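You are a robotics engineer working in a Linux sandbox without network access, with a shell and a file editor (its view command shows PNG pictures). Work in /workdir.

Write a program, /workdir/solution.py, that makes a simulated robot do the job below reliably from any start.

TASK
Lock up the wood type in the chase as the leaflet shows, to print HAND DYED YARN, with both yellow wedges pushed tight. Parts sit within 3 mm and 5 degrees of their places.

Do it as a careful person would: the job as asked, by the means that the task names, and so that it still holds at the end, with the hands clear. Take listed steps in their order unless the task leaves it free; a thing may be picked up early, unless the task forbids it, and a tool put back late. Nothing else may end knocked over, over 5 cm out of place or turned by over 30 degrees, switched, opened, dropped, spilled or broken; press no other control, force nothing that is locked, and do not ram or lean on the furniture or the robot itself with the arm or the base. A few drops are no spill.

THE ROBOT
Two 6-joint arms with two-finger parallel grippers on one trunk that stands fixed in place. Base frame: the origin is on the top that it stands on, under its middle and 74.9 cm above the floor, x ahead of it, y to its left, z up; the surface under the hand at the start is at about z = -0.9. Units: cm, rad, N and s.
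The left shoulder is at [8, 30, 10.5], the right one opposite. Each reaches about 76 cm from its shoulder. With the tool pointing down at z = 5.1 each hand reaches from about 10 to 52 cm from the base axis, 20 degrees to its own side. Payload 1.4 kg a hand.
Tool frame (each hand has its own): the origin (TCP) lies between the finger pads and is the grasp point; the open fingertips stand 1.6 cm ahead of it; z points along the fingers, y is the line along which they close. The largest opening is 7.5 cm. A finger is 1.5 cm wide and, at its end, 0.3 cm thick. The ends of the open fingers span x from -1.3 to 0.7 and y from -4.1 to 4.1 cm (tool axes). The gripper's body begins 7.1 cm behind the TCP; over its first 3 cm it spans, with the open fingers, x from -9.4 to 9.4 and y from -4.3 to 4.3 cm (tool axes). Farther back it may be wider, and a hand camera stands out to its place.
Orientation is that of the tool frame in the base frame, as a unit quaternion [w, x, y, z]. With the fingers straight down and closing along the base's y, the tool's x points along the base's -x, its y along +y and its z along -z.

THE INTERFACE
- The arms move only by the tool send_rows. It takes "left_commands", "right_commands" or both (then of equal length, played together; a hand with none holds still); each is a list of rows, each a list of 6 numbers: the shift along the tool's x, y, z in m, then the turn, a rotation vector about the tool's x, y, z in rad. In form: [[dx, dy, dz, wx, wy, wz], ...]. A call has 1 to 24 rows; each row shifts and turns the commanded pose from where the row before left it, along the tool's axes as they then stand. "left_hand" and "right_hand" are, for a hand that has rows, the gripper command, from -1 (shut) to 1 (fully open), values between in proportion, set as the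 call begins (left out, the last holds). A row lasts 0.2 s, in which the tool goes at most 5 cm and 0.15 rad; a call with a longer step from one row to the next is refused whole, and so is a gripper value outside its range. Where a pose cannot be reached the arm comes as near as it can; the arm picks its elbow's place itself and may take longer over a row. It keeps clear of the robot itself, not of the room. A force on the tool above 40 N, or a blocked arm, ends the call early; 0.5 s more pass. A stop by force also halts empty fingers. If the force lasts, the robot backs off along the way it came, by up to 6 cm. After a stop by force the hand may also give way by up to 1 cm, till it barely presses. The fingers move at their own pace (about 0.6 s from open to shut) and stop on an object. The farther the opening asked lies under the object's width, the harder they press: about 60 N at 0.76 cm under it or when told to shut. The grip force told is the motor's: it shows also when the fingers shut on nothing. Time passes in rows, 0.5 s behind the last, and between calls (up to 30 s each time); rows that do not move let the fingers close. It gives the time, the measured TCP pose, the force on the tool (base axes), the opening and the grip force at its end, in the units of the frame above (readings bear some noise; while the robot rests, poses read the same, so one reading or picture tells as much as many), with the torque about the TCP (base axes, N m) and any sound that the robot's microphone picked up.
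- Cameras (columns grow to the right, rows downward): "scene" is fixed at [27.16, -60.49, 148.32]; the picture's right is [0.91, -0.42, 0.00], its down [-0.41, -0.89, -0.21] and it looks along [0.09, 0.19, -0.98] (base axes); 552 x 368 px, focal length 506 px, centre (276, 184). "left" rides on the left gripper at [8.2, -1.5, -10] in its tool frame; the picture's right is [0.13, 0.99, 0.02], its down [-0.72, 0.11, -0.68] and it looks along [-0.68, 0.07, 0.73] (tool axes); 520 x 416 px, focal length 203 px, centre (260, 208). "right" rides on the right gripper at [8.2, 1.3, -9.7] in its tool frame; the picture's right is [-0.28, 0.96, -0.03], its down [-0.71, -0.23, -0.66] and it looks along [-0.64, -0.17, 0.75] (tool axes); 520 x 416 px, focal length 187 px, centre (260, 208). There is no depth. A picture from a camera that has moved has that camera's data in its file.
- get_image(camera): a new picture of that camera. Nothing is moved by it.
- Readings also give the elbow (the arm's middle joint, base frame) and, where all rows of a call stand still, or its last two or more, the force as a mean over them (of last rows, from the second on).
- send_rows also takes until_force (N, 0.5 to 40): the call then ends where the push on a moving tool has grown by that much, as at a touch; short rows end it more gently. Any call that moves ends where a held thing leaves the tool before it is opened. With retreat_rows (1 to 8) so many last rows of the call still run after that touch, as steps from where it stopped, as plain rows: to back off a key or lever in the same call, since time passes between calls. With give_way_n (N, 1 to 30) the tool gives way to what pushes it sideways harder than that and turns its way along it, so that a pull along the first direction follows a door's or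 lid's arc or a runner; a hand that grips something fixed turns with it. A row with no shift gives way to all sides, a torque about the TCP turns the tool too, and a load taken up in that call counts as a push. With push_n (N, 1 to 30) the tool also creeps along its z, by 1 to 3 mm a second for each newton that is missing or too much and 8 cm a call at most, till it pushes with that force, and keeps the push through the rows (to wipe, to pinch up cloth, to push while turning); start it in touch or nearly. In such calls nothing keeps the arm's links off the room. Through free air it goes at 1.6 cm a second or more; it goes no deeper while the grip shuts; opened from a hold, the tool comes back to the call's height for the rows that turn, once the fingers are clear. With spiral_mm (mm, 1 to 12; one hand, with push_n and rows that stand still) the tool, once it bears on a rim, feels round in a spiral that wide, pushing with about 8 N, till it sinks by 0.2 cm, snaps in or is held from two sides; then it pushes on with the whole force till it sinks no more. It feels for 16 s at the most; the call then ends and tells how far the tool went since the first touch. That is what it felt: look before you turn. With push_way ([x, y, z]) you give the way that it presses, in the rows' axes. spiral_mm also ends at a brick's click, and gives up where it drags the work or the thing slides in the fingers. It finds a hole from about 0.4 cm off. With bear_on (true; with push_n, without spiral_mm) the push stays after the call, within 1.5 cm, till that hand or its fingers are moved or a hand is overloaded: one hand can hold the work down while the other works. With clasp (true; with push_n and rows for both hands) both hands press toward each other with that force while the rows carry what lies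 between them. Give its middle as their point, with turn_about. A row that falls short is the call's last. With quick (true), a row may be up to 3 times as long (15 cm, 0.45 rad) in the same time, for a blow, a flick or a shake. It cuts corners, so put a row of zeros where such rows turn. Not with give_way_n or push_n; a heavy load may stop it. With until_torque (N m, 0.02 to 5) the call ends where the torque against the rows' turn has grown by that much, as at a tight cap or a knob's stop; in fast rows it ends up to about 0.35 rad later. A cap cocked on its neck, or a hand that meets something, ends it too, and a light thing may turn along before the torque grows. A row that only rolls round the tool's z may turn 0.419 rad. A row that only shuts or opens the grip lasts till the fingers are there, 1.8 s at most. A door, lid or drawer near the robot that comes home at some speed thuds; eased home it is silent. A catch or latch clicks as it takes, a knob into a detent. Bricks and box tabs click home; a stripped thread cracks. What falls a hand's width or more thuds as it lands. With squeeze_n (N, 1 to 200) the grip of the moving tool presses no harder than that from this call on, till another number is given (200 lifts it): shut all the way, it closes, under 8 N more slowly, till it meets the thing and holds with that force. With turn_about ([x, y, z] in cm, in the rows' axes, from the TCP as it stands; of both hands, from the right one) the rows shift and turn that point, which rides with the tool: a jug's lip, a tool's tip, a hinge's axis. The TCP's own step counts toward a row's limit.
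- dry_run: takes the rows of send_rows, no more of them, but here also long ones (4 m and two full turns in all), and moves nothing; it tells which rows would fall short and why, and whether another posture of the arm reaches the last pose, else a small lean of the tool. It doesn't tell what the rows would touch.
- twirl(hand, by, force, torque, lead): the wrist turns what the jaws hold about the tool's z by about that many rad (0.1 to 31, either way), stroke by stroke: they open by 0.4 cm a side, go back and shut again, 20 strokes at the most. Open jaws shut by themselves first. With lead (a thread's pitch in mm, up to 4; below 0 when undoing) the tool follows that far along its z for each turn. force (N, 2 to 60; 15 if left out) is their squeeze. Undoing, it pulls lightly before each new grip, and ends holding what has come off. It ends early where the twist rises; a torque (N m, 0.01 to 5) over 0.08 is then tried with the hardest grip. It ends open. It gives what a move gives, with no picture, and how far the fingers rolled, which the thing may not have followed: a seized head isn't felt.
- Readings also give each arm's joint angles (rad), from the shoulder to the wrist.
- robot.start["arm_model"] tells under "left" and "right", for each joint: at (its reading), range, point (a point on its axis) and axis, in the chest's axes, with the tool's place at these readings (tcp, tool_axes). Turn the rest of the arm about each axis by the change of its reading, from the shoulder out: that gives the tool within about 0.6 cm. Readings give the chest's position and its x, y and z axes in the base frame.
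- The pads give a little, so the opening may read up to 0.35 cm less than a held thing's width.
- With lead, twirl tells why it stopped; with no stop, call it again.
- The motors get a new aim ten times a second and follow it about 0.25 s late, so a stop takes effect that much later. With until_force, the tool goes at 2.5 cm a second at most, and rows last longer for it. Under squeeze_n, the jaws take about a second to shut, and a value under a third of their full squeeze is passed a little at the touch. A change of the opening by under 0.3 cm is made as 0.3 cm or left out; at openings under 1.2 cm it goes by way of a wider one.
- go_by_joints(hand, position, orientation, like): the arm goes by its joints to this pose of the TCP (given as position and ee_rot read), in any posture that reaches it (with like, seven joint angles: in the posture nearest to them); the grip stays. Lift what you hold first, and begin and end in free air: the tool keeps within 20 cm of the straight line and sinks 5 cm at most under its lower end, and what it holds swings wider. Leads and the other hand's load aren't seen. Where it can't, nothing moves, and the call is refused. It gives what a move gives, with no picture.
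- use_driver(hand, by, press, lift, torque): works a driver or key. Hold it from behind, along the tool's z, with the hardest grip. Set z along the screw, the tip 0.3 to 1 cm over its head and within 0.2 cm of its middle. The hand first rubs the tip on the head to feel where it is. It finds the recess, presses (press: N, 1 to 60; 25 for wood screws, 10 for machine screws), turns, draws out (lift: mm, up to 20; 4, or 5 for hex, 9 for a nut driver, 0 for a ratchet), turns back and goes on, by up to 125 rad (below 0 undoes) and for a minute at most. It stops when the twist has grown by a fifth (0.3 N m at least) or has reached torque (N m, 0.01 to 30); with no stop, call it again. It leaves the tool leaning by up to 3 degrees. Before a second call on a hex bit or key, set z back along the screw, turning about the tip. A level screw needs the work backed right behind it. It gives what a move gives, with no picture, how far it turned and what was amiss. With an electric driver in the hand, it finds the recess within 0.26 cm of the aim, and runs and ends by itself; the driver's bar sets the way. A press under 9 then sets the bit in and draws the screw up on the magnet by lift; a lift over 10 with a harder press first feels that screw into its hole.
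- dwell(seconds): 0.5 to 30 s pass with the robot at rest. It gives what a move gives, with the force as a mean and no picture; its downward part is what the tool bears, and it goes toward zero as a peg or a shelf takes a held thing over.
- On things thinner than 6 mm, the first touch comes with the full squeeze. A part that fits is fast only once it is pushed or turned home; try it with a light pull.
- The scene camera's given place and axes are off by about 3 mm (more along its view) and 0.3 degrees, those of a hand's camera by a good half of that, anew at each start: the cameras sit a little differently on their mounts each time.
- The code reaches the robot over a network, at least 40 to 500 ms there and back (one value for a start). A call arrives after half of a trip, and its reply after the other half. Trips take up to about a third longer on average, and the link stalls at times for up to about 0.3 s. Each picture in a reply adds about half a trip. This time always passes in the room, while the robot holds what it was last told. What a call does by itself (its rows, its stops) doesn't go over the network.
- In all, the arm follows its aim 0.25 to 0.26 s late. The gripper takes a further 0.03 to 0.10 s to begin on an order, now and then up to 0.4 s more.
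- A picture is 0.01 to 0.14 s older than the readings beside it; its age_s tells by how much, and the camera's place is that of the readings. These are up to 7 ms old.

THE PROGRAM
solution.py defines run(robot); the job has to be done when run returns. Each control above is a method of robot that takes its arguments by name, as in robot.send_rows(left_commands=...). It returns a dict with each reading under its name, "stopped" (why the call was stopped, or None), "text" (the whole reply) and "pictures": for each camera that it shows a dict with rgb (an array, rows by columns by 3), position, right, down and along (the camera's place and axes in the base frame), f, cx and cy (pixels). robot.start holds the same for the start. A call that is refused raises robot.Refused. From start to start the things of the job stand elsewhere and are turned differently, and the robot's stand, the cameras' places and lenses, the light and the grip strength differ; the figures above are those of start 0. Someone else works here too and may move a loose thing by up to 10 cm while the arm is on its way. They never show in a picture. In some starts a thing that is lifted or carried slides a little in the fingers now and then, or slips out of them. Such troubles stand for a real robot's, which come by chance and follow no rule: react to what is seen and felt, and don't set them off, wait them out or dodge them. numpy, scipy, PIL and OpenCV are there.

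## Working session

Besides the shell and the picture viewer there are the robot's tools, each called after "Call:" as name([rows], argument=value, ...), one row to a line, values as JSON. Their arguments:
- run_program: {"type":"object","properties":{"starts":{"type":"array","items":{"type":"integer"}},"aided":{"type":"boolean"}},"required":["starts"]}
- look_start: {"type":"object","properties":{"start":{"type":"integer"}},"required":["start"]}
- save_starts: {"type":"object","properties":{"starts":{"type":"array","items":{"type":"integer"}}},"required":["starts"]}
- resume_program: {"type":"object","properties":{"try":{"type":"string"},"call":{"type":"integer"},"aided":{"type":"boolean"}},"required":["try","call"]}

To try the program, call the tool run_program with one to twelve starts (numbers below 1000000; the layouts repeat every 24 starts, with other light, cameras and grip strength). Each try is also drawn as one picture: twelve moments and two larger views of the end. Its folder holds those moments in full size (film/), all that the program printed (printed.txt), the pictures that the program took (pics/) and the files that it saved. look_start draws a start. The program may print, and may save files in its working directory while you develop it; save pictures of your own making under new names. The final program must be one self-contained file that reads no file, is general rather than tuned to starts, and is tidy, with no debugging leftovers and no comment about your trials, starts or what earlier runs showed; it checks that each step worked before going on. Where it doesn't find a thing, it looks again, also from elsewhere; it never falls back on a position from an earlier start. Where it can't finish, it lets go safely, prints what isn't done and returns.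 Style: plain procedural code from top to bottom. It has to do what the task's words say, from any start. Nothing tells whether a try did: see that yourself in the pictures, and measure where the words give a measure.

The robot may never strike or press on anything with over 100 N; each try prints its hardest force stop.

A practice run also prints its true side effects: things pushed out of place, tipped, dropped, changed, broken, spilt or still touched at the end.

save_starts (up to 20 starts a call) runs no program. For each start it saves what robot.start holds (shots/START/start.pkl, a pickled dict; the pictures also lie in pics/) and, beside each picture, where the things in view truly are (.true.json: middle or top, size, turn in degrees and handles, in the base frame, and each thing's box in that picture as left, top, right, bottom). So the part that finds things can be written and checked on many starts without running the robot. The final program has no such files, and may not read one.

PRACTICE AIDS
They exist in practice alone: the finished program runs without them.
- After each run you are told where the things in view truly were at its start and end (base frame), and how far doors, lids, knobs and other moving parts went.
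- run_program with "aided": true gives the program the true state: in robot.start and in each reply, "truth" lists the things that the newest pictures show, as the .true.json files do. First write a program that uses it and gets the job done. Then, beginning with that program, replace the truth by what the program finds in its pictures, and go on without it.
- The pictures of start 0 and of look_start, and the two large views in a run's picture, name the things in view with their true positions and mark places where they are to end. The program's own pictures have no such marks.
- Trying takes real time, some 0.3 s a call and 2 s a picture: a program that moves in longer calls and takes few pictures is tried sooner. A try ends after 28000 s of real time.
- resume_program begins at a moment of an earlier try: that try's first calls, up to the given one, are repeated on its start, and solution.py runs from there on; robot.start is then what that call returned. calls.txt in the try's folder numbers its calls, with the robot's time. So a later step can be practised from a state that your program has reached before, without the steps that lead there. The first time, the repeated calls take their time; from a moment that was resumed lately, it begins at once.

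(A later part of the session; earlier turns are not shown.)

```bash
cd /workdir && sed -n 1,126p src/p2_parts.py | grep -vE '^\s*$' | cut -c1-170 | sed -n 1,112p; cat dev/m_inject.py; cat dev/tail.py
```

```text
# ---------------------------------------------------------------- the parts, at nominal size
LETTER_WIDTH = dict(A=3.56, D=3.37, E=2.97, H=3.315, N=3.215, R=2.92, Y=3.77, S=2.95, O=3.55)
LETTER_LENGTH, LETTER_TOP, STICK_TOP, WALL_TOP, FLOOR = 4.19, 2.31, 1.78, 1.7, 0.52
STRIP_WIDTH = 1.256
OUTSIDE, INSIDE = np.array([20.40, 21.98]), np.array([17.07, 18.63])
HALF_TAPER = np.arctan(1 / 12)
LEAFLET_WIDTH, LEAFLET_HEIGHT, LEAFLET_LEAN = 42.0, 29.7, 0.54
# The mirrored glyphs as seen from above: x, y pairs in 0.1 mm, first the outline, then the hole.
GLYPHS = dict(
    A=[[-159, -197, -68, -197, -56, -146, 56, -146, 68, -197, 159, -197, 53, 197, -53, 197],
       [-29, -57, 29, -57, 0, 75]],
    D=[[154, 197, 154, -197, -16, -197, -82, -174, -130, -119, -154, -40, -154, 40, -130, 119, -82, 174, -16, 197],
       [47, 100, 47, -100, -12, -95, -40, -57, -47, 0, -40, 57, -12, 95]],
    E=[[-134, 197, 134, 197, 134, -197, -134, -197, -134, -103, 35, -103, 35, -44, -104, -44, -104, 48, 35, 48,
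        35, 105, -134, 105]],
    H=[[-151, 197, -50, 197, -50, 51, 50, 51, 50, 197, 151, 197, 151, -197, 50, -197, 50, -51, -50, -51, -50, -197,
        -151, -197]],
    N=[[-146, 197, -60, 197, -60, 16, 61, 197, 146, 197, 146, -197, 60, -197, 60, -16, -61, -197, -146, -197]],
    R=[[132, 197, 132, -197, 47, -197, 47, -62, 20, -62, -38, -197, -132, -197, -69, -34, -112, 14, -127, 76,
        -114, 140, -78, 181, -29, 197], [-31, 101, 42, 101, 42, 37, -31, 37]],
    Y=[[-169, 197, -64, 197, 0, 82, 64, 197, 169, 197, 51, -35, 51, -197, -51, -197, -51, -35]],
    S=[[-133, 61, -125, 123, -82, 173, -7, 197, 66, 184, 117, 139, 133, 72, 115, 8, 61, -37, -13, -62, -35, -98,
        28, -117, 47, -62, 127, -59, 118, -133, 73, -179, -5, -197, -79, -173, -123, -116, -127, -35, -89, 23,
        38, 82, 39, 108, -13, 112, -48, 64]],
    O=[[163, 0, 141, 99, 82, 171, 0, 197, -82, 171, -141, 99, -163, 0, -141, -99, -82, -171, 0, -197, 82, -171,
        141, -99], [58, 0, 41, 69, 0, 98, -41, 69, -58, 0, -41, -69, 0, -98, 41, -69]])
def edge_points(outline, step, z_facing, z_away, dark, doubt, hole=False):
    """Points along an outline that show as an edge. A row holds x, y, the outward normal, the edge's height
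    where that side faces the camera and where it faces away (NaN: unseen), how surely the inside is darker
    (below 0: brighter), and how far off it may show."""
    outline = np.array(outline, float).reshape(-1, 2)
    if (cv2.contourArea(outline.astype(np.float32), True) < 0) != hole:
        outline = outline[::-1]
    rows = []
    for a, b, normal in zip(outline, np.roll(outline, -1, 0), outward(outline)):
        count = max(round(length(b - a) / step), 1 if doubt < 0.1 else 4)
        rows += [[*(a + (b - a) * t), *normal, z_facing, z_away, dark, doubt] for t in (np.arange(count) + 0.7) / (count + 0.4)]
    return np.array(rows)
def wire_frame(outline, top):
    """Points on the twelve edges of a block: for each its place, the edge's direction and the two faces' normals."""
    low, high, sides = (np.c_[xy, np.full(4, z)] for xy, z in ((outline, 0), (outline, top), (outward(outline), 0)))
    rows = []
    for i, j in zip(range(4), (1, 2, 3, 0)):
        for a, b, face in ((low[i], low[j], [0, 0, -1]), (high[i], high[j], [0, 0, 1]), (low[j], high[j], sides[j])):
            count = round(1.7 * length(b - a) ** 0.6)
            rows += [[a + (b - a) * t, unit(b - a), sides[i], face] for t in (np.arange(count) + 0.6) / (count + 0.2)]
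    return np.array(rows)
def block_shape(outline, top, period=2 * np.pi, dark=0.0):
    outline = np.array(outline, float)
    step = 1.0 if outline.max() > 4 else 0.4
    edges = np.vstack([edge_points(outline, step, 0, top, dark, 0.1),
                       edge_points(outline, (2 + 3 * min(dark, 0)) * step, top, np.nan, min(dark, 0), 0.15)])
    solid, face = prism(outline, 0, top), lattice(spread(8, step / 2), spread(3, step / 2), [top / 2])
    face = face[distance_to(solid, face) < -0.2] * [1, 1, 1.94]
    wires = wire_frame(outline, top)
    return Record(outline=outline, top=top, period=period, edges=edges, solids=[solid], face=face, wires=wires, all_wires=wires)
def letter_shape(letter, size=1.0):
    shape = block_shape(size * rectangle(LETTER_WIDTH[letter], LETTER_LENGTH), size * LETTER_TOP,
                        np.pi if letter in "HNOS" else 2 * np.pi)
    lines = [np.float32(line).reshape(-1, 2) * size / 100 for line in GLYPHS[letter]]
    shape.edges = np.vstack([edge_points(line, 0.35, size * 2.15, shape.top, 0.2, 0.05, hole=i > 0) for i, line in enumerate(lines)])
    shape.block = block_shape(shape.outline, size * 2.1)
    x, y, across_x, across_y = shape.edges[::2, :4].T
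    glyph = np.stack([np.c_[x, y, 0 * x + shape.top], np.c_[-across_y, across_x, 0 * x], *[np.outer(x * 0 + 1, [0, 0, 1])] * 2], 1)
    shape.wires, shape.all_wires = shape.block.wires, np.vstack([shape.block.wires, glyph])
    shape.ink = np.tanh(np.min([[side * cv2.pointPolygonTest(line, point[:2], True) / 0.15 for point in shape.face]
                                for side, line in zip((1, -1), lines)], 0))
    return shape
def chase_shape():
    shape = block_shape(rectangle(*OUTSIDE), WALL_TOP)
    shape.edges = np.vstack([edge_points(shape.outline, 0.7, np.nan, WALL_TOP, 0.7, 0.1),
                             edge_points(shape.outline, 0.9, 0.4, np.nan, 0.7, 0.25),
                             edge_points(rectangle(6.8, 1.26) + [0, 10.17], 0.4, 1.78, 1.78, 0.7, 0.15, hole=True)])
    wall, middle = (OUTSIDE - INSIDE) / 2, (OUTSIDE + INSIDE) / 4
    shape.solids = [prism(shape.outline, 0, FLOOR)]
    for side in (1, -1):
        shape.solids += [prism(rectangle(wall[0], OUTSIDE[1]) + [side * middle[0], 0], 0, WALL_TOP),
                         prism(rectangle(OUTSIDE[0], wall[1]) + [0, side * middle[1]], 0, WALL_TOP)]
    return shape
# The spare letters, O and S, may be of other sizes than the rest.
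SHAPES = {letter: letter_shape(letter) for letter in GLYPHS}
SHAPES.update({f"{letter} of size {size}": letter_shape(letter, size) for letter in "OS" for size in (0.92, 1.07, 1.14)})
LETTERS = list(SHAPES)
SHAPES["chase"] = chase_shape()
SHAPES["strip"] = block_shape(rectangle(13.41, STRIP_WIDTH), STICK_TOP, np.pi, -0.3)
SHAPES["dark taper"] = block_shape([[-7.475, -1.553], [7.475, -1.553], [7.475, -0.94], [-7.475, 1.553]], STICK_TOP, dark=0.2)
SHAPES["red taper"] = block_shape([[-6.68, -1.475], [6.68, 0.752], [6.68, 1.475], [-6.68, 1.475]], STICK_TOP)
SHAPES["wedge"] = block_shape([[-2.15, -1.04], [2.15, -0.68], [2.15, 0.68], [-2.15, 1.04]], 2.08, dark=-0.15)
SHAPES["block on its face"] = block_shape(rectangle(3.3, LETTER_LENGTH), LETTER_TOP, np.pi)
SHAPES["block on its side"] = block_shape(rectangle(2.0, LETTER_LENGTH), 3.3, np.pi)
SHAPES["block on its end"] = block_shape(rectangle(3.3, 1.9), LETTER_LENGTH, np.pi)
# On the chase's dark floor only the top of the dark taper shows.
DARK_IN_CHASE = block_shape(SHAPES["dark taper"].outline, STICK_TOP)
DARK_IN_CHASE.edges = edge_points(DARK_IN_CHASE.outline, 0.7, STICK_TOP, STICK_TOP, 0, 0.1)
# Mixtures of the logarithmic colours in which a part stands out from the chase's floor.
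GLOW = {"wedge": [0, 1, -0.6], "strip": [1, 0, -0.6], "red taper": [1, 0, -0.6]}
# Bounds on a part's logarithmic colour: red, red - green, green - blue, and red and red - blue against the table's.
TINTS = {"letter": [[-9, 0, 0, -9, -9], [9, 0.48, 0.6, 9, 9]],
         "strip": [[-0.55, 0.12, 0.15, -0.12, -9], [9, 0.42, 0.7, 9, 9]],
         "dark": [[-9, 0.17, 0.05, -9, -9], [9, 0.5, 0.45, -0.3, 9]],
         "red": [[-0.9, 0.42, -9, -9, 0], [9, 9, 0.7, 9, 9]],
         "wedge": [[-0.55, -9, 0.5, -0.03, 0.08], [9, 0.35, 9, 9, 9]],
         "block": [[-0.7, 0.15, 0.3, -0.3, -0.05], [9, 0.5, 9, 9, 9]]}
LINES = ["DNAH", "DEYD", "NRAY"]  # the words, mirrored as type is
NEEDED = [*"".join(LINES), "strip", "strip", "dark taper", "red taper", "wedge", "wedge"]
FAMILIES = [LETTERS, ["strip", "dark taper", "red taper"],
            ["wedge", "block on its face", "block on its side", "block on its end"]]

plain_set_down = set_down
DROPS = []
def set_down(thing, way_down, in_place):
    rng = np.random.default_rng(len(LOG) + int(abs(job.middle[0]) * 1000))
    if in_place and DROPS.count(thing.kind) < 1 and rng.random() < (0.25 if thing.kind in LETTERS else 0.45):
        arm = thing.holder
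        for _ in range(300):
            frame = way_down(hold_of(thing))[0]
            frame = shift(*rng.normal(0, 3.5, 2), rng.uniform(4, 7)) @ frame @ spin(2, rng.normal(0, 0.4)) @ spin(0, rng.normal(0, 0.25)) @ spin(1, rng.normal(0, 0.25) * (thing.kind not in FAMILIES[1]))
            q = joints_for(arm, frame @ hold_of(thing))
            if slack(q) > 0.1 and clearance(arm, q[None], arm.gap + 1, load=thing)[0] > 1:
                DROPS.append(thing.kind)
                travel(arm, q); set_gap(arm, arm.gap + 1); set_gap(arm, 0)
                raise Trouble("TOSSED " + thing.kind)
    plain_set_down(thing, way_down, in_place)


# ======== development only
import pickle, time, traceback
np.set_printoptions(precision=2, suppress=True, linewidth=200, legacy="1.25")
import faulthandler, resource
class Log(list):
    f = open("log.pkl", "wb")
    def append(s, entry):
        pickle.dump(entry, s.f); s.f.flush()
        if s: s[-1] = None
        list.append(s, entry)
LOG, NOTES, LIMIT = Log(), open("notes.txt", "w"), 2000
faulthandler.enable(NOTES)
def note(*a):
    print(f"{len(LOG)} " + " ".join(f"{v:.2f}" if isinstance(v, float) else str(v) for v in a), file=NOTES, flush=True)
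class Logged:
    def __init__(s, robot): s.robot, s.start, s.Refused = robot, robot.start, robot.Refused
    def __getattr__(s, name):
        def call(**kw):
            if len(LOG) > LIMIT: raise KeyboardInterrupt("cut off")
            try: r = getattr(s.robot, name)(**kw)
            except s.Refused as e:
                LOG.append(dict(name=name, kw=kw, refused=str(e))); note("REFUSED", name, e); raise
            if name == "get_image": TRUTH[:] = TRUTH[-4:] + [r.get("truth", [])]
            c = dict(r); c["pictures"] = {k: {**p, "rgb": cv2.imencode(".png", p["rgb"])[1]} for k, p in r.get("pictures", {}).items()}
            LOG.append(dict(name=name, kw=kw, r=c, x=job.x.copy(), things=[(t.kind, t.slot, thing_frame(t), bool(t.holder)) for t in job.things]))
            if r.get("stopped") or "out of reach" in r["text"]: note("STOP", r["stopped"], r["text"][-420:].replace("\n", " "))
            return r
        return call
SNAPS = {}
def snap():
    import zlib
    keep = [(a.lens, a.window) for a in job.arms]
    for a in job.arms: a.lens = Record(f=a.lens.f, centre=a.lens.centre)
    SNAPS.setdefault(len(LOG), zlib.compress(pickle.dumps({k: v for k, v in vars(job).items() if k not in ("robot", "postures")}), 1))
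    for a, k in zip(job.arms, keep): a.lens, a.window = k
def keep_case(kind, views, middle, stray, but=None):
    snap(); pickle.dump(dict(call=len(LOG), kind=kind, middle=middle, stray=stray, but=but and but.slot[0], truth=[l for l in TRUTH[-4:]],
        views=[dict(arm=v.arm.name, f=v.f, rgb=v.rgb, centre=v.centre, frame=v.frame, gap=v.gap, q=v.q) for v in views]), CASES); CASES.flush()
CASES, TRUTH = open("cases.pkl", "wb"), []
plain_advance = advance
def advance(step):
    snap()
    return plain_advance(step)
def restore(robot, blob):
    import zlib, base64
    job.robot, job.chance = robot, np.random.default_rng(0)
    state = pickle.loads(zlib.decompress(base64.b64decode(blob)))
    job.arms = state["arms"]; job.postures = random_postures(); vars(job).update(state)
plain_run = globals().get("run")
def run(robot):
    t0, c0 = time.time(), time.process_time()
    pickle.dump(dict(robot.start), Log.f)
    try: (globals().get("main") or plain_run)(Logged(robot))
    except BaseException as e: print("CRASH", repr(e)[:200]); note(traceback.format_exc())
    finally:
        print("calls", len(LOG), "real %.0f cpu %.0f mem %d" % (time.time() - t0, time.process_time() - c0, resource.getrusage(0).ru_maxrss // 1024))
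        pickle.dump(SNAPS, open("snaps.pkl", "wb"))
```

```bash
cd /workdir && cat src/p6_motion.py | grep -vE '^\s*$'
```

```text
# ---------------------------------------------------------------- room to move
LOWEST = np.array([-2.583, -1.536, 0.4, -1.536, -1.536, -2.059])
HIGHEST = np.array([2.583, 2.059, 3.054, 1.536, 1.536, 2.059])
def ball_chain(start, end, count):
    return np.linspace(start, end, count)
def finger_balls():
    """One finger, with its pad on y = 0, as balls (x, y, z, radius)."""
    rows = []
    for z in (1.45, 1.0, 0.5, -0.1, -0.8, -1.7, -2.8, -4.0, -5.3):
        radius = np.interp(z, [-5.3, -0.9, 1.6], [1.0, 0.35, 0.14])
        back = np.interp(z, [-5.3, -4.3, -2.3, 1.6], [-9.0, -6.0, -3.6, -0.45])
        rows.append(ball_chain([back + radius, radius, z, radius], [0.7 - radius, radius, z, radius], 3 if z > 0.9 else 5))
    return np.vstack(rows)
FINGER_BALLS = finger_balls()
SHUT_BALLS = np.vstack([FINGER_BALLS, FINGER_BALLS * [1, -1, 1, 1]])
LINK_BALLS = [np.c_[ball_chain([0, 0, 6], [0, 0, 26.4], 5), [3.5, 3.2, 3.2, 3.8, 5]],
              ball_chain([2, 0, 6, 4.5], [24.5, 0, 6, 4.5], 6),
              np.array([[0, 0, 0, 4], [4, 0, 0, 3.8], [7.3, 0, 0, 3.8], [5, 0, 4.5, 3.5]]),
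              np.vstack([lattice([-7.4, -4.4, -1.4], [-2.8, 0, 2.8], [-9], [2.4]),
                         [[-4.4, 0, -13, 3.6], [2, 0, -12.5, 2], [5.2, 0, -12, 2]]])]
ROBOT_BOXES = [([-1.7, 0, 0], [1.3, 0, 70], 4.2), ([0, 0, 0], [0, 0, 4.3], 6.2)] + [
    ([6, y, 0], half, 4.65) for y in (30, -30) for half in ([2.2, 1.3, 12], [1, 7.5, 3.8])]
def other_arm(arm):
    return job.arms[arm is job.arms[0]]
def slack(q):
    """How far the joints are from their ends; negative beyond them and beyond reach."""
    return np.nan_to_num(np.minimum(q - LOWEST, HIGHEST - q).min(-1), nan=-1.0)
def load_balls(thing):
    """A part as balls in its own frame."""
    corners, radius = thing.shape.outline, 0.5
    rim = np.vstack([np.linspace(a, b, int(length(b - a) / 1.5) + 2)[1:] for a, b in zip(corners, np.roll(corners, 1, 0))])
    return np.c_[rim - unit(rim) * 0.3, np.full((len(rim), 2), radius)] * job.x[SIZE]
def arm_balls(arm, frames, gap, load=None):
    """The middles (posture, ball, xyz) and radii of the balls that cover an arm with the given links."""
    groups = list(zip(frames, LINK_BALLS)) + [(frames[3] @ arm.mount, np.array([[0, 0, -1, 2.1]]))]
    groups += [(frames[3] @ shift(0, side * gap / 2), FINGER_BALLS * [1, side, 1, 1]) for side in (1, -1)]
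    if load:
        groups.append((frames[3] @ inverse(tool_frame(arm)) @ thing_frame(load), load_balls(load)))
    return (np.concatenate([apply(frame, balls[:, :3]) for frame, balls in groups], -2),
            np.concatenate([balls[:, 3] for _, balls in groups]))
def room_around(points, radii, skip=()):
    """How far balls are from the table, the fixtures and the things, up to 3 cm."""
    radii = np.broadcast_to(radii, points.shape[:-1])
    bottom = points[..., 2] - radii
    room = np.minimum(bottom - job.x[LEVEL], 3)
    for planes in job.fixtures:
        near = bottom < 3 - planes[4, 3]
        room[near] = np.minimum(room[near], distance_to(planes, points[near]) - radii[near])
    low = bottom < job.x[LEVEL] + 7.5
    points, radii, least = points[low], radii[low], room[low]
    for thing in job.things:
        if thing.holder is None and not any(thing is other for other in skip):
            reach = length(thing.shape.outline).max() * job.x[SIZE] + 3 + radii
            near = length(points[:, :2] - job.x[thing.slot[:2]]) < reach
            for planes in solids_of(thing) if near.any() else []:
                least[near] = np.minimum(least[near], distance_to(planes, points[near]) - radii[near])
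    room[low] = least
    return room
def self_clearance(arm, q, gap):
    """For each of several postures, how far the arm is from where the robot would stop it to spare itself."""
    points, radii = arm_balls(arm, links(arm, q), gap)
    other = other_arm(arm)
    still = np.c_[arm_balls(other, links(other, other.parked), other.gap)][:28]
    room = (cdist(points.reshape(-1, 3), still[:, :3]) - still[:, 3]).min(1).reshape(len(q), -1) - 1
    for middle, half, rounding in ROBOT_BOXES:
        room = np.minimum(room, length(np.maximum(abs(points - middle) - half, 0)) - rounding)
    own = (length(points[:, 11:, None] - points[:, None, :5]) - radii[:5]).min(2) - radii[11:] - 0.8
    post = length(points[:, 5:11, :2] - [-0.4, 0]) - 10
    return np.min([(room - radii)[:, 2:].min(1), own.min(1), post.min(1)], 0)
def clearance(arm, q, gap, skip=(), load=None):
    """For each of several postures, how far the arm is from touching anything."""
    points, radii = arm_balls(arm, true_links(arm, q, job.x), gap, load)
    return np.minimum(room_around(points, radii, skip).min(1),
                      np.interp(self_clearance(arm, q, gap), [-9, -2, -1.6, 0, 0.3, 1.5], [-18, -1, 0.1, 0.25, 0.55, 3]))
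# ---------------------------------------------------------------- moving
FRICTION_LAG = np.radians([0.3, 0.82, 0.57, 0.6, 0.5, 0.48])
STIFFNESS = np.array([8000, 8000, 8000, 3000, 1000, 1000])  # N cm / rad
TIP = np.array([[0, 0, 1.3]])
def step_sizes(tools):
    """Between successive tool frames: the shifts and the turns along the tool's axes."""
    steps = inverse(tools[:-1]) @ tools[1:]
    return steps[:, :3, 3], Rotation.from_matrix(steps[:, :3, :3]).as_rotvec()
def take_readings(reply):
    for arm in job.arms:
        q = joint_readings(arm, reply)
        if abs(q - arm.q).max() > 1e-6:
            note_joints(arm, q)
        arm.gap = reply[arm.name + "_finger_gap"]
def send(arm, aims, gap=None, **options):
    """Sends joint aims as rows. Rows have four decimals; what is rounded off goes into the next one."""
    aims = np.vstack([arm.aim, np.clip(aims, LOWEST - [0, 0, 0.1, 0, 0, 0] + 0.005, HIGHEST - 0.005)])
    shifts, turns = step_sizes(links(arm, aims)[3])
    pieces = 1 + np.maximum(length(shifts) / 4.6, length(turns) / 0.14).astype(int)
    aims = np.vstack([arm.aim] + [np.linspace(a, b, n + 1)[1:] for a, b, n in zip(aims, aims[1:], pieces)])
    shifts, turns = step_sizes(links(arm, aims)[3])
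    total = arm.unsent + np.cumsum(np.c_[shifts / 100, turns], 0)
    rows, arm.unsent = np.diff(total.round(4), axis=0, prepend=0).round(4), total[-1] - total[-1].round(4)
    if gap is not None:
        options[arm.name + "_hand"] = float(np.clip(gap / 3.75 - 1, -1, 1))
    for part in np.array_split(np.arange(len(rows)), (len(rows) + 23) // 24):
        try:
            reply = job.robot.send_rows(**{arm.name + "_commands": rows[part].tolist()}, **options)
        except job.robot.Refused as refusal:
            raise Trouble(f"a move was refused: {refusal}") from None
        take_readings(reply)
        arm.aim = aims[part[-1] + 1]
        if reply["stopped"] or "out of reach" in reply["text"]:
            job.failed.append(true_links(arm, aims[-1], job.x)[3])
            arm.aim, arm.adrift = arm.q, True
            if "left the tool" in reply["text"]:
                arm.gap = 0
            raise Trouble(reply["stopped"] or "the arm fell short")
        if "leant on" in reply["text"]:
            job.failed.append(true_links(arm, aims[-1], job.x)[3])
            raise Trouble("the arm has brushed against something")
def leverage(arm, q, force):
    """By how much the soft joints have to be led for the fingertips to press with a force (x, y, z)."""
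    tips = apply(links(arm, np.vstack([q, q + 1e-4 * np.eye(6)]))[3], TIP)[:, 0]
    return (tips[1:] - tips[0]) / 1e-4 @ force / STIFFNESS
def drive(arm, path, pace=3.5, gap=None, touching=False, force=(0, 0, 0)):
    """Goes along a path of joint readings at pace cm a row. Each joint is led by its friction's lag."""
    path = np.vstack([arm.q, path])
    shifts, turns = step_sizes(links(arm, path)[3])
    way = np.r_[0, np.cumsum(np.maximum(length(shifts), length(turns) * 28) + 1e-9)]
    count = int(way[-1] / pace) + (4 if way[-1] > 1 else 2)
    speeds = np.minimum(np.minimum(np.arange(count) + 1, count - np.arange(count)), 4)
    q = np.transpose([np.interp(np.cumsum(speeds) / speeds.sum() * way[-1], way, joint) for joint in path.T])
    aims, heading, last = [], np.zeros(6), arm.q
    for row in q:
        moves = abs(row - last) > 0.001
        heading, last = np.where(moves, np.sign(row - last), heading), np.where(moves, row, last)
        aims.append(row + arm.bias + FRICTION_LAG * heading + leverage(arm, row, force))
    send(arm, aims + aims[-1:] * 3 + [q[-1] + arm.bias], gap)
    if not touching:
        arm.bias = np.clip(arm.bias + 0.5 * (q[-1] - arm.q) * abs(heading), -0.009, 0.009)
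def set_gap(arm, gap, **options):
    if abs(gap - arm.gap) > 0.25:
        send(arm, [arm.aim] * 3, gap, **options)
def leg(arm, a, b):
    """Postures from a to b; where it can, the tool changes height evenly and only turns about the upright."""
    t = np.linspace(0, 1, int(length(b - a) / 0.04) + 3)[:, None]
    plain = a + t * (b - a)
    start, end = links(arm, np.array([a, b]) * [0, 1, 1, 1, 1, 1])[3]
    rest = Rotation.from_matrix((spin(2, a[5] - b[5]) @ end @ inverse(start))[:3, :3]).as_rotvec()
    tools = spin(2, (b[5] - a[5]) * t[:, 0])
    tools[:, :3, :3] = tools[:, :3, :3] @ Rotation.from_rotvec(t * rest).as_matrix() @ start[:3, :3]
    tools[:, :3, 3] = start[:3, 3] + t * (end - start)[:3, 3]
    level = solve_joints(arm, tools) + plain * [1, 0, 0, 0, 0, 0]
    smooth = abs(np.diff(np.vstack([a, level, b]), axis=0)).max() < 0.15
    return level if smooth and slack(level).min() >= min(0.02, slack(a), slack(b)) - 0.01 else plain
def route(arm, goal, gap):
    """A clear path to the goal, straight or by way of other postures; None if there is none."""
    need = min(1.2, clearance(arm, np.array([arm.q, goal]), gap, load=arm.held).min() - 0.25)
    def clear(path):
        return clearance(arm, path[::4], gap, load=arm.held).min() > need < clearance(arm, path, gap, load=arm.held).min()
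    direct = leg(arm, arm.q, goal)
    if clear(direct):
        return direct
    tools = links(arm, job.chance.choice(direct, 500))[3]
    tools[:, :3, 3] += job.chance.uniform([-18, -18, 0], [18, 18, 14], (500, 3)) * job.chance.random((500, 1))
    tucked = job.chance.choice(direct, 200)
    tucked[:, 1:4] = job.chance.uniform([-1.0, 1.5, 1.0], [0.0, 2.4, 1.5], (200, 3))
    stops = np.vstack([solve_joints(arm, tools), tucked, job.chance.choice(job.postures, 300)])
    cost = length(stops - arm.q) + length(stops - goal) + (np.arange(1000) >= 500) * bool(arm.held)
    stops = stops[np.argsort(cost + job.chance.random(1000) * 0.3)]
    stops = stops[slack(stops) > 0.03]
    stops = stops[clearance(arm, stops, gap, load=arm.held) > 2.5]
    trees = [arm.q[None]], [goal[None]]
    for stop in stops[np.unique((np.linspace(0, 1, 100, endpoint=False) ** 2 * len(stops)).astype(int))[:len(stops)]]:
        reached = []
        for tree in trees:
            for path in [tree[0]] + sorted(tree[1:], key=lambda path: length(path[-1] - stop) + len(path) / 60)[:2]:
                onward = leg(arm, path[-1], stop)
                if clear(onward):
                    tree.append(np.vstack([path, onward]))
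                    reached.append(tree[-1])
                    break
        if len(reached) == 2:
            return np.vstack([reached[0], reached[1][::-1]])
    return None
def travel(arm, goal, gap=None):
    """Takes an arm through free air to a posture, after putting the other arm out of the way."""
    if other_arm(arm).at_work:
        park(other_arm(arm))
    path = route(arm, goal, max(arm.gap, gap or 0)) if slack(goal) >= 0 else None
    if path is None:
        job.failed.append(true_links(arm, np.nan_to_num(goal), job.x)[3])
        raise Trouble("there is no clear way for the arm")
    arm.at_work = True
    arm.bias *= np.exp(-length(goal - arm.q))
    drive(arm, path, 2.5 if arm.held else 3.5, gap)
    if length(step_sizes(links(arm, np.array([arm.aim, arm.q]))[3])[0]) > 0.45:
        note("anchor", arm.aim - arm.q)
        anchor(arm, goal)
def park(arm):
    """Raises an arm, turned away from the other one as far as there is room."""
    postures = lattice(arm.side * np.array([0.7, 0.4, 0.1, -0.3]), [-0.4, -0.1], [1.2], [1.3], [0], [0])
    for goal in postures[clearance(arm, postures, arm.gap) > 2.5]:
        path = route(arm, goal, arm.gap)
        if path is not None:
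            drive(arm, path)
            break
    arm.at_work, arm.parked = False, arm.q
def park_both():
    for arm in sorted(job.arms, key=lambda arm: not arm.at_work):
        for _ in range(3):
            try:
                recover(arm)
                park(arm)
                break
            except Trouble:
                continue
def anchor(arm, goal):
    """Goes to a posture by the joints, after which the commanded pose is known for certain."""
    tool = links(arm, goal)[3]
    try:
        reply = job.robot.go_by_joints(hand=arm.name, position=tool[:3, 3].tolist(),
                                       orientation=np.roll(Rotation.from_matrix(tool[:3, :3]).as_quat(), 1).tolist())
    except job.robot.Refused:
        return
    take_readings(reply)
    arm.adrift, arm.bias = bool(reply["stopped"]), np.zeros(6)
    arm.aim = arm.q if arm.adrift else goal
    if arm.held and arm.gap < 0.4:
        raise Trouble(f"the {arm.held.kind} has slipped out")
def recover(arm):
    """After a stop, lifts the hand a little."""
    for lift in (3, 1.5, 5, 0.5):
        if arm.adrift:
            goal = reachable(arm, shift(0, 0, lift) @ tool_frame(arm))
            anchor(arm, np.clip(arm.q if np.isnan(goal).any() else goal, LOWEST + 0.05, HIGHEST - 0.05))
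def reachable(arm, tools):
    """Joint readings for tool frames; a tool that is out of reach is leant outward about its tip."""
    q = joints_for(arm, tools)
    tip = shift(*np.moveaxis(apply(tools, np.array([[0, 0, 1.0]]))[..., 0, :], -1, 0))
    tip = tip @ spin(2, np.arctan2(tip[..., 1, 3] - arm.base[1, 3], tip[..., 0, 3] - arm.base[0, 3]))
    for lean in np.arange(0.02, 0.4, 0.03):
        short = slack(q) < 0.02
        if not short.any():
            break
        q = np.where(short[..., None], joints_for(arm, tip @ spin(1, -lean) @ inverse(tip) @ tools), q)
    return q
def glide(arm, tools, pace=0.7, within=None, force=(0, 0, 0)):
    """Moves the tool straight through the given frames: either, in free air, until it is within so many cm of
    the last one, or once, to touch something. Returns what is left of the way."""
    stops = reachable(arm, np.reshape(tools, (-1, 4, 4)))
    if slack(stops).min() < 0:
        raise Trouble("a pose is out of reach")
    drive(arm, np.vstack([leg(arm, a, b) for a, b in zip([arm.q, *stops], stops)]), pace, None, within is None, force)
    for tries_left in range(5, -1, -1):
        aim, now = links(arm, np.array([stops[-1], arm.q]))[3]
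        left = (aim - now)[:3, 3]
        if within is None or not tries_left or length(left * [1, 1, 0.6]) < within or length(left) > 1.5:
            return left
        drive(arm, stops[-1:], pace)
```

```bash
cd /workdir && ls dev && cat dev/ed.py dev/build.py && cat dev/h.py | head -60 && grep -l "restore(" dev/*.py
```

```text
all.sh
at.py
b1.py
b1.sh
b2.py
b3.py
b4.py
b5.py
b6.py
b7.py
ba.py
build.py
c1.py
c2.py
c3.py
c4.py
c5.py
c6.py
cm.py
cu.py
d1.py
e1.py
e2.py
e3.py
e4.py
ed.py
end.py
err.py
f1.py
f2.py
f3.py
f4.py
f5.py
f6.py
far.py
fit0.py
fits.pkl
g1.py
grips.py
h.py
hold.py
k0.py
k1.py
leaf.py
lib0.py
m_drag.py
m_drop.py
m_dry.py
m_inject.py
m_survey.py
mv.py
r1.py
s1.py
s1.sh
s2.py
s3.py
sg.py
short.py
show.py
slide.py
t1.py
t2.py
t3.py
t4.py
t5.py
t6.py
tail.py
tr.py
u.py
w1.py
w2.py
x1.py
x2.py
y1.py
y2.py
y3.py
y4.py
y5.py
y6.py
y7.py
y8.py
y9.py
z1.py
z2.py
z3.py
z4.py
z5.py
z6.py
z7.py
import glob
def rep(part,*pairs):
    p=glob.glob(f'/workdir/src/p{part}_*.py')[0] if isinstance(part,int) else part; s=open(p).read()
    for a,b in zip(pairs[::2],pairs[1::2]):
        assert s.count(a)==1,(s.count(a),a); s=s.replace(a,b)
    open(p,'w').write(s)
def fun(part,name,text):
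    import re
    p=glob.glob(f'/workdir/src/p{part}_*.py')[0]; s=open(p).read()
    m=re.search(rf'^def {name}\(.*?(?=^\n\n\S|\Z)',s,re.S|re.M); assert m,name
    open(p,'w').write(s[:m.start()]+text.lstrip('\n')+s[m.end():] if text else s[:m.start()-2]+s[m.end():])
"""build.py [dev|final] [extra dev file]"""
import sys,glob,re
src=''.join(open(f).read() for f in sorted(glob.glob('/workdir/src/p*.py')))
if sys.argv[1]=='final':
    src=''.join(l for l in src.splitlines(True) if not l.lstrip().startswith('note(') and not l.rstrip().endswith('# dev'))
elif sys.argv[1]=='resume':
    import pickle,base64
    S=pickle.load(open(f'/workdir/runs/{sys.argv[2]}/snaps.pkl','rb')); n=max(k for k in S if k<=int(sys.argv[3])); print('call',n)
    src+=open('/workdir/dev/tail.py').read()+f"BLOB = {base64.b64encode(S[n])!r}\ndef main(robot):\n    restore(robot, BLOB)\n    lock_up()\n"+''.join(open(f).read() for f in sys.argv[4:])
else:
    src+=open('/workdir/dev/tail.py').read()+''.join(open(f).read() for f in sys.argv[2:])
compile(src,'solution.py','exec'); open('/workdir/solution.py','w').write(src); print(len(src.splitlines()),'lines')
import os; os.environ['OMP_NUM_THREADS']='1'; os.environ['OPENBLAS_NUM_THREADS']='1'
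import glob,pickle,time,sys,json
sys.path.insert(0,'/workdir/dev')
from u import grid,truth
for _f in sorted(glob.glob('/workdir/src/p*.py')): exec(compile(open(_f).read(),_f,'exec'))
np.set_printoptions(precision=2,suppress=True,linewidth=170)
def kind_of(t): return t['name'][7].upper() if 'letter' in t['name'] else dict(i='chase',f='strip',d='dark taper',r='red taper',w='wedge').get(t['name'][0],t['name'])
YAW0={'dark taper':180}
def true_things(layout,L=()):
    T={}
    for t in [t for l in L for t in l['r'].get('truth',[])]+[t for s in range(layout%24,60,24) for c in('scene','left','right') for t in json.load(open(f'/workdir/shots/{s}/pics/000_{c}.true.json'))['things']]:
        if not any(k[0]==t['name'] and np.hypot(k[1]-t['centre'][0],k[2]-t['centre'][1])<.5 for k in T): T[(t['name'],*t['centre'][:2])]=t
    T=list(T.values()); c=[t for t in T if 'chase' in t['name']][0]; s=sum(c['size'][:2])/42.38
    z=np.mean([[t['foot_top_z'][0],t['foot_top_z'][1]-SHAPES[kind_of(t)].top*s,t['centre'][2]-SHAPES[kind_of(t)].top*s/2] for t in T])
    return [(kind_of(t),np.r_[t['centre'][:2],np.radians(t['yaw']+YAW0.get(kind_of(t),0))]) for t in T],s,z
def fake(start):
    job.x=np.zeros(0); job.cov=np.zeros((0,0)); job.things=[]; new_states([-.4,1],[.6,.05])
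    job.arms=[new_arm('left',1,start),new_arm('right',-1,start)]; job.scene_bracket=new_errors([.3,.3,.005,.5,.005,.005]); job.fixtures=np.zeros((0,6,4)); job.looks=0
RUNS=[('008_start24',24),('008_start5',5),('008_start17',17),('005_start13',13),('004_start3',3)]
def rgbof(flat): return np.clip((np.exp(flat.image[...,:3])-.12)*255*flat.image[...,3:],0,255).astype(np.uint8)
def overlay(view,k=1.5,rot=True):
    im=cv2.resize(view.rgb,None,fx=k,fy=k,interpolation=cv2.INTER_CUBIC)
    im[cv2.resize(cv2.morphologyEx(view.image[...,3],cv2.MORPH_GRADIENT,np.ones((2,2))),im.shape[1::-1])>.4]=(0,0,255)
    for t in job.things:
        fr=shape_frame(t); p,sh=edges_in_view(view,t.shape,fr,t)
        for u in pixels(view,inverse(camera_frame(view))@fr,p[sh]):
            if abs(u).max()<3000: cv2.circle(im,tuple(np.round(((u+.5)*k-.5)*16).astype(int)),10,(0,255,0) if t.seen==job.looks else (0,200,255),-1,cv2.LINE_AA,4)
    return np.ascontiguousarray(im[::-1,::-1]) if rot else im
def note(*a): print(*[f"{v:.2f}" if isinstance(v, float) else v for v in a])
def load(run):
    f=open(glob.glob(f'/workdir/runs/{run}')[0]+'/log.pkl','rb'); st=pickle.load(f); L=[]
    if isinstance(st,tuple): return st
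    while f.peek(1): L.append(pickle.load(f))
    return st,L
def pic(l):
    k,p=next(iter(l['r']['pictures'].items())); return {**p,'rgb':cv2.imdecode(p['rgb'],1)}
class Stub:
    """kinematics only"""
    class Refused(Exception): pass
    def __init__(s,start): s.start=start; s.r={k:v for k,v in start.items()}; s.r.update(stopped=None,text=''); s.rows=0; s.calls=0
    def setq(s,arm,q): s.r[arm.name+'_joint angles']=[-arm.side*q[0],q[1],0,q[2],q[3],np.pi/2+arm.side*q[4],arm.side*q[5]]
    def get_image(s,camera): return dict(pictures={camera:s.start['pictures'][camera]},text='')
    def send_rows(s,**kw):
        s.calls+=1
        for arm in job.arms:
            if arm.name+'_commands' in kw:
                T=links(arm,arm.aim)[3]; rows=np.array(kw[arm.name+'_commands']); s.rows+=len(rows)
                assert len(rows)<=24 and length(rows[:,:3]).max()<.05 and length(rows[:,3:]).max()<.15 and np.isfinite(rows).all()
                for r in rows:
                    S=shift(*r[:3]*100); S[:3,:3]=Rotation.from_rotvec(r[3:]).as_matrix(); T=T@S
                s.setq(arm,solve_joints(arm,T))
                if arm.name+'_hand' in kw: s.r[arm.name+'_finger_gap']=s.gap(arm,3.75*(kw[arm.name+'_hand']+1))
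        return dict(s.r)
    def gap(s,arm,g): return g
def truths(L,upto=None):
    """latest true spot of everything, from an aided log"""
    T=[]
    for l in L[:upto]:
        for t in l.get('r',{}).get('truth',[]):
            k=kind_of(t); sp=np.r_[t['centre'][:2],np.radians(t['yaw']+YAW0.get(k,0))]
dev/build.py
dev/tail.py
```

```bash
cd /workdir && cat src/p3_state.py | grep -vE '^\s*$' | sed -n 1,125p
```

```text
# ---------------------------------------------------------------- the arms' kinematics
DOWN = spin(1, np.pi)
FLANGE = DOWN @ shift(4.4, 0, 16.63)
def links(arm, q):
    """The frames of upper arm, forearm, wrist and tool at the joint angles q."""
    upper = arm.base @ spin(2, q[..., 0]) @ shift(2) @ spin(1, q[..., 1])
    fore = upper @ shift(0, 0, 26.4) @ spin(1, q[..., 2] - np.pi / 2)
    wrist = fore @ shift(24.5, 0, 6) @ spin(1, q[..., 3] - np.pi / 2) @ shift(0, 0, -7.4)
    return upper, fore, wrist, wrist @ spin(0, q[..., 4]) @ spin(2, q[..., 5]) @ FLANGE
def solve_joints(arm, tool):
    """The joint angles for tool frames; NaN beyond reach."""
    pivot = inverse(arm.base) @ tool @ inverse(FLANGE)
    yaw = np.arctan2(pivot[..., 1, 3], pivot[..., 0, 3])
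    m = spin(2, -yaw) @ pivot
    pitch = np.arctan2(m[..., 0, 2], m[..., 2, 2])
    out, up = m[..., 0, 3] - 2 + 7.4 * np.sin(pitch), m[..., 2, 3] + 7.4 * np.cos(pitch)
    span, a, b = np.hypot(out, up), 26.4, np.hypot(24.5, 6)
    with np.errstate(invalid="ignore"):
        shoulder = np.arctan2(out, up) - np.arccos((a * a + span * span - b * b) / (2 * a * span))
        elbow = np.pi - np.arccos((a * a + b * b - span * span) / (2 * a * b)) + np.arctan2(6, 24.5)
    return np.stack([yaw, shoulder, elbow, pitch - shoulder - elbow + np.pi,
                     -np.arcsin(np.clip(m[..., 1, 2], -1, 1)), np.arctan2(m[..., 1, 0], m[..., 1, 1])], -1)
# ---------------------------------------------------------------- what is known: the filter's state
LEVEL, SIZE = 0, 1
WOBBLE = np.radians([0.12, 0.18, 0.18, 0.3, 0.2, 0.2])
def new_states(values, doubts):
    first = len(job.x)
    job.x = np.append(job.x, values)
    job.cov = np.pad(job.cov, (0, len(values)))
    slot = np.arange(first, len(job.x))
    job.cov[slot, slot] = np.square(doubts)
    return slot
def new_errors(doubts):
    return new_states(np.zeros(len(doubts)), doubts)
def joint_readings(arm, reply):
    q = reply[arm.name + "_joint angles"]
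    return np.array([-arm.side * q[0], q[1], q[3], q[4], arm.side * (q[5] - np.pi / 2), arm.side * q[6]])
def given_frame(picture):
    frame = shift(*picture["position"])
    frame[:3, :3] = np.transpose([picture["right"], picture["down"], picture["along"]])
    return frame
def new_arm(name, side, start):
    arm = Record(name=name, side=side, base=shift(6, 30 * side, 10.48), held=None, bias=np.zeros(6),
                 unsent=np.zeros(6), adrift=False, at_work=False)
    arm.q = arm.aim = arm.parked = joint_readings(arm, start)
    arm.gap = start[name + "_finger_gap"]
    arm.mount = inverse(links(arm, arm.q)[3]) @ given_frame(start["pictures"][name])
    arm.offset = new_errors(np.radians([0.5, 0.6, 0.6, 2.5, 2, 2]))
    arm.sag = new_errors(np.radians([0.1, 0.4, 0.6, 0.5, 0.4, 0.1]))
    arm.wobble = new_errors(WOBBLE)
    arm.stand = new_errors([0.7, 0.7, 0, 0.4, 0.01, 0.01])
    arm.bracket = new_errors([0.22, 0.22, 0.005, 0.25, 0.005, 0.005])
    return arm
def joint_errors(arm, q, x):
    fore = np.sin(q[..., 1] + q[..., 2] - 0.24) - 1
    load = np.stack([q[..., 0], np.sin(q[..., 1]) - 0.5 + fore, fore, np.sin(q[..., 1:4].sum(-1)), q[..., 4],
                     q[..., 5]], -1)
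    return x[..., arm.offset] + x[..., arm.wobble] + x[..., arm.sag] * load
def stand_error(arm, x):
    return arm.base @ nudged(x[..., arm.stand]) @ inverse(arm.base)
def true_links(arm, q, x):
    stand = stand_error(arm, x)
    return [stand @ frame for frame in links(arm, q + joint_errors(arm, q, x))]
def tool_frame(arm, x=None):
    return true_links(arm, arm.q, job.x if x is None else x)[3]
def joints_for(arm, tool):
    """The joint readings at which the tool truly has the given frames."""
    q = solve_joints(arm, inverse(stand_error(arm, job.x)) @ tool)
    return q - joint_errors(arm, q, job.x)
def new_thing(kind, spot, doubt, score=0.0):
    """A thing's states are x, y, yaw, its height over the table and two tilts."""
    thing = Record(kind=kind, shape=SHAPES[kind], holder=None, grip=None, score=score, trust=score, misses=0,
                   seen=-1, empty_grips=0, poor_holds=0, seated=False, certain=False)
    thing.slot = new_states([*spot, 0, 0, 0], [doubt, doubt, 0.15, 0, 0, 0])
    job.things.append(thing)
    return thing
def reset_doubt(thing, doubts):
    job.cov[thing.slot] = job.cov[:, thing.slot] = 0
    job.cov[thing.slot, thing.slot] = np.square(doubts)
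def loosen(thing, distance, angle):
    job.cov[thing.slot[:3], thing.slot[:3]] += np.square([distance, distance, angle])
def forget(thing):
    reset_doubt(thing, np.zeros(6))
    job.things = [other for other in job.things if other is not thing]
def thing_frame(thing, x=None):
    x = job.x if x is None else x
    support = tool_frame(thing.holder, x) @ thing.grip if thing.holder else shift(0, 0, x[..., LEVEL])
    return support @ nudged(x[..., thing.slot])
def shape_frame(thing, x=None):
    """Like thing_frame, but from nominal to true size."""
    return thing_frame(thing, x) @ scaled((job.x if x is None else x)[..., SIZE])
def table_frame():
    return shift(0, 0, job.x[LEVEL]) @ scaled(job.x[SIZE])
def solids_of(thing):
    return np.array(thing.shape.solids) @ inverse(shape_frame(thing)) * job.x[SIZE]
```

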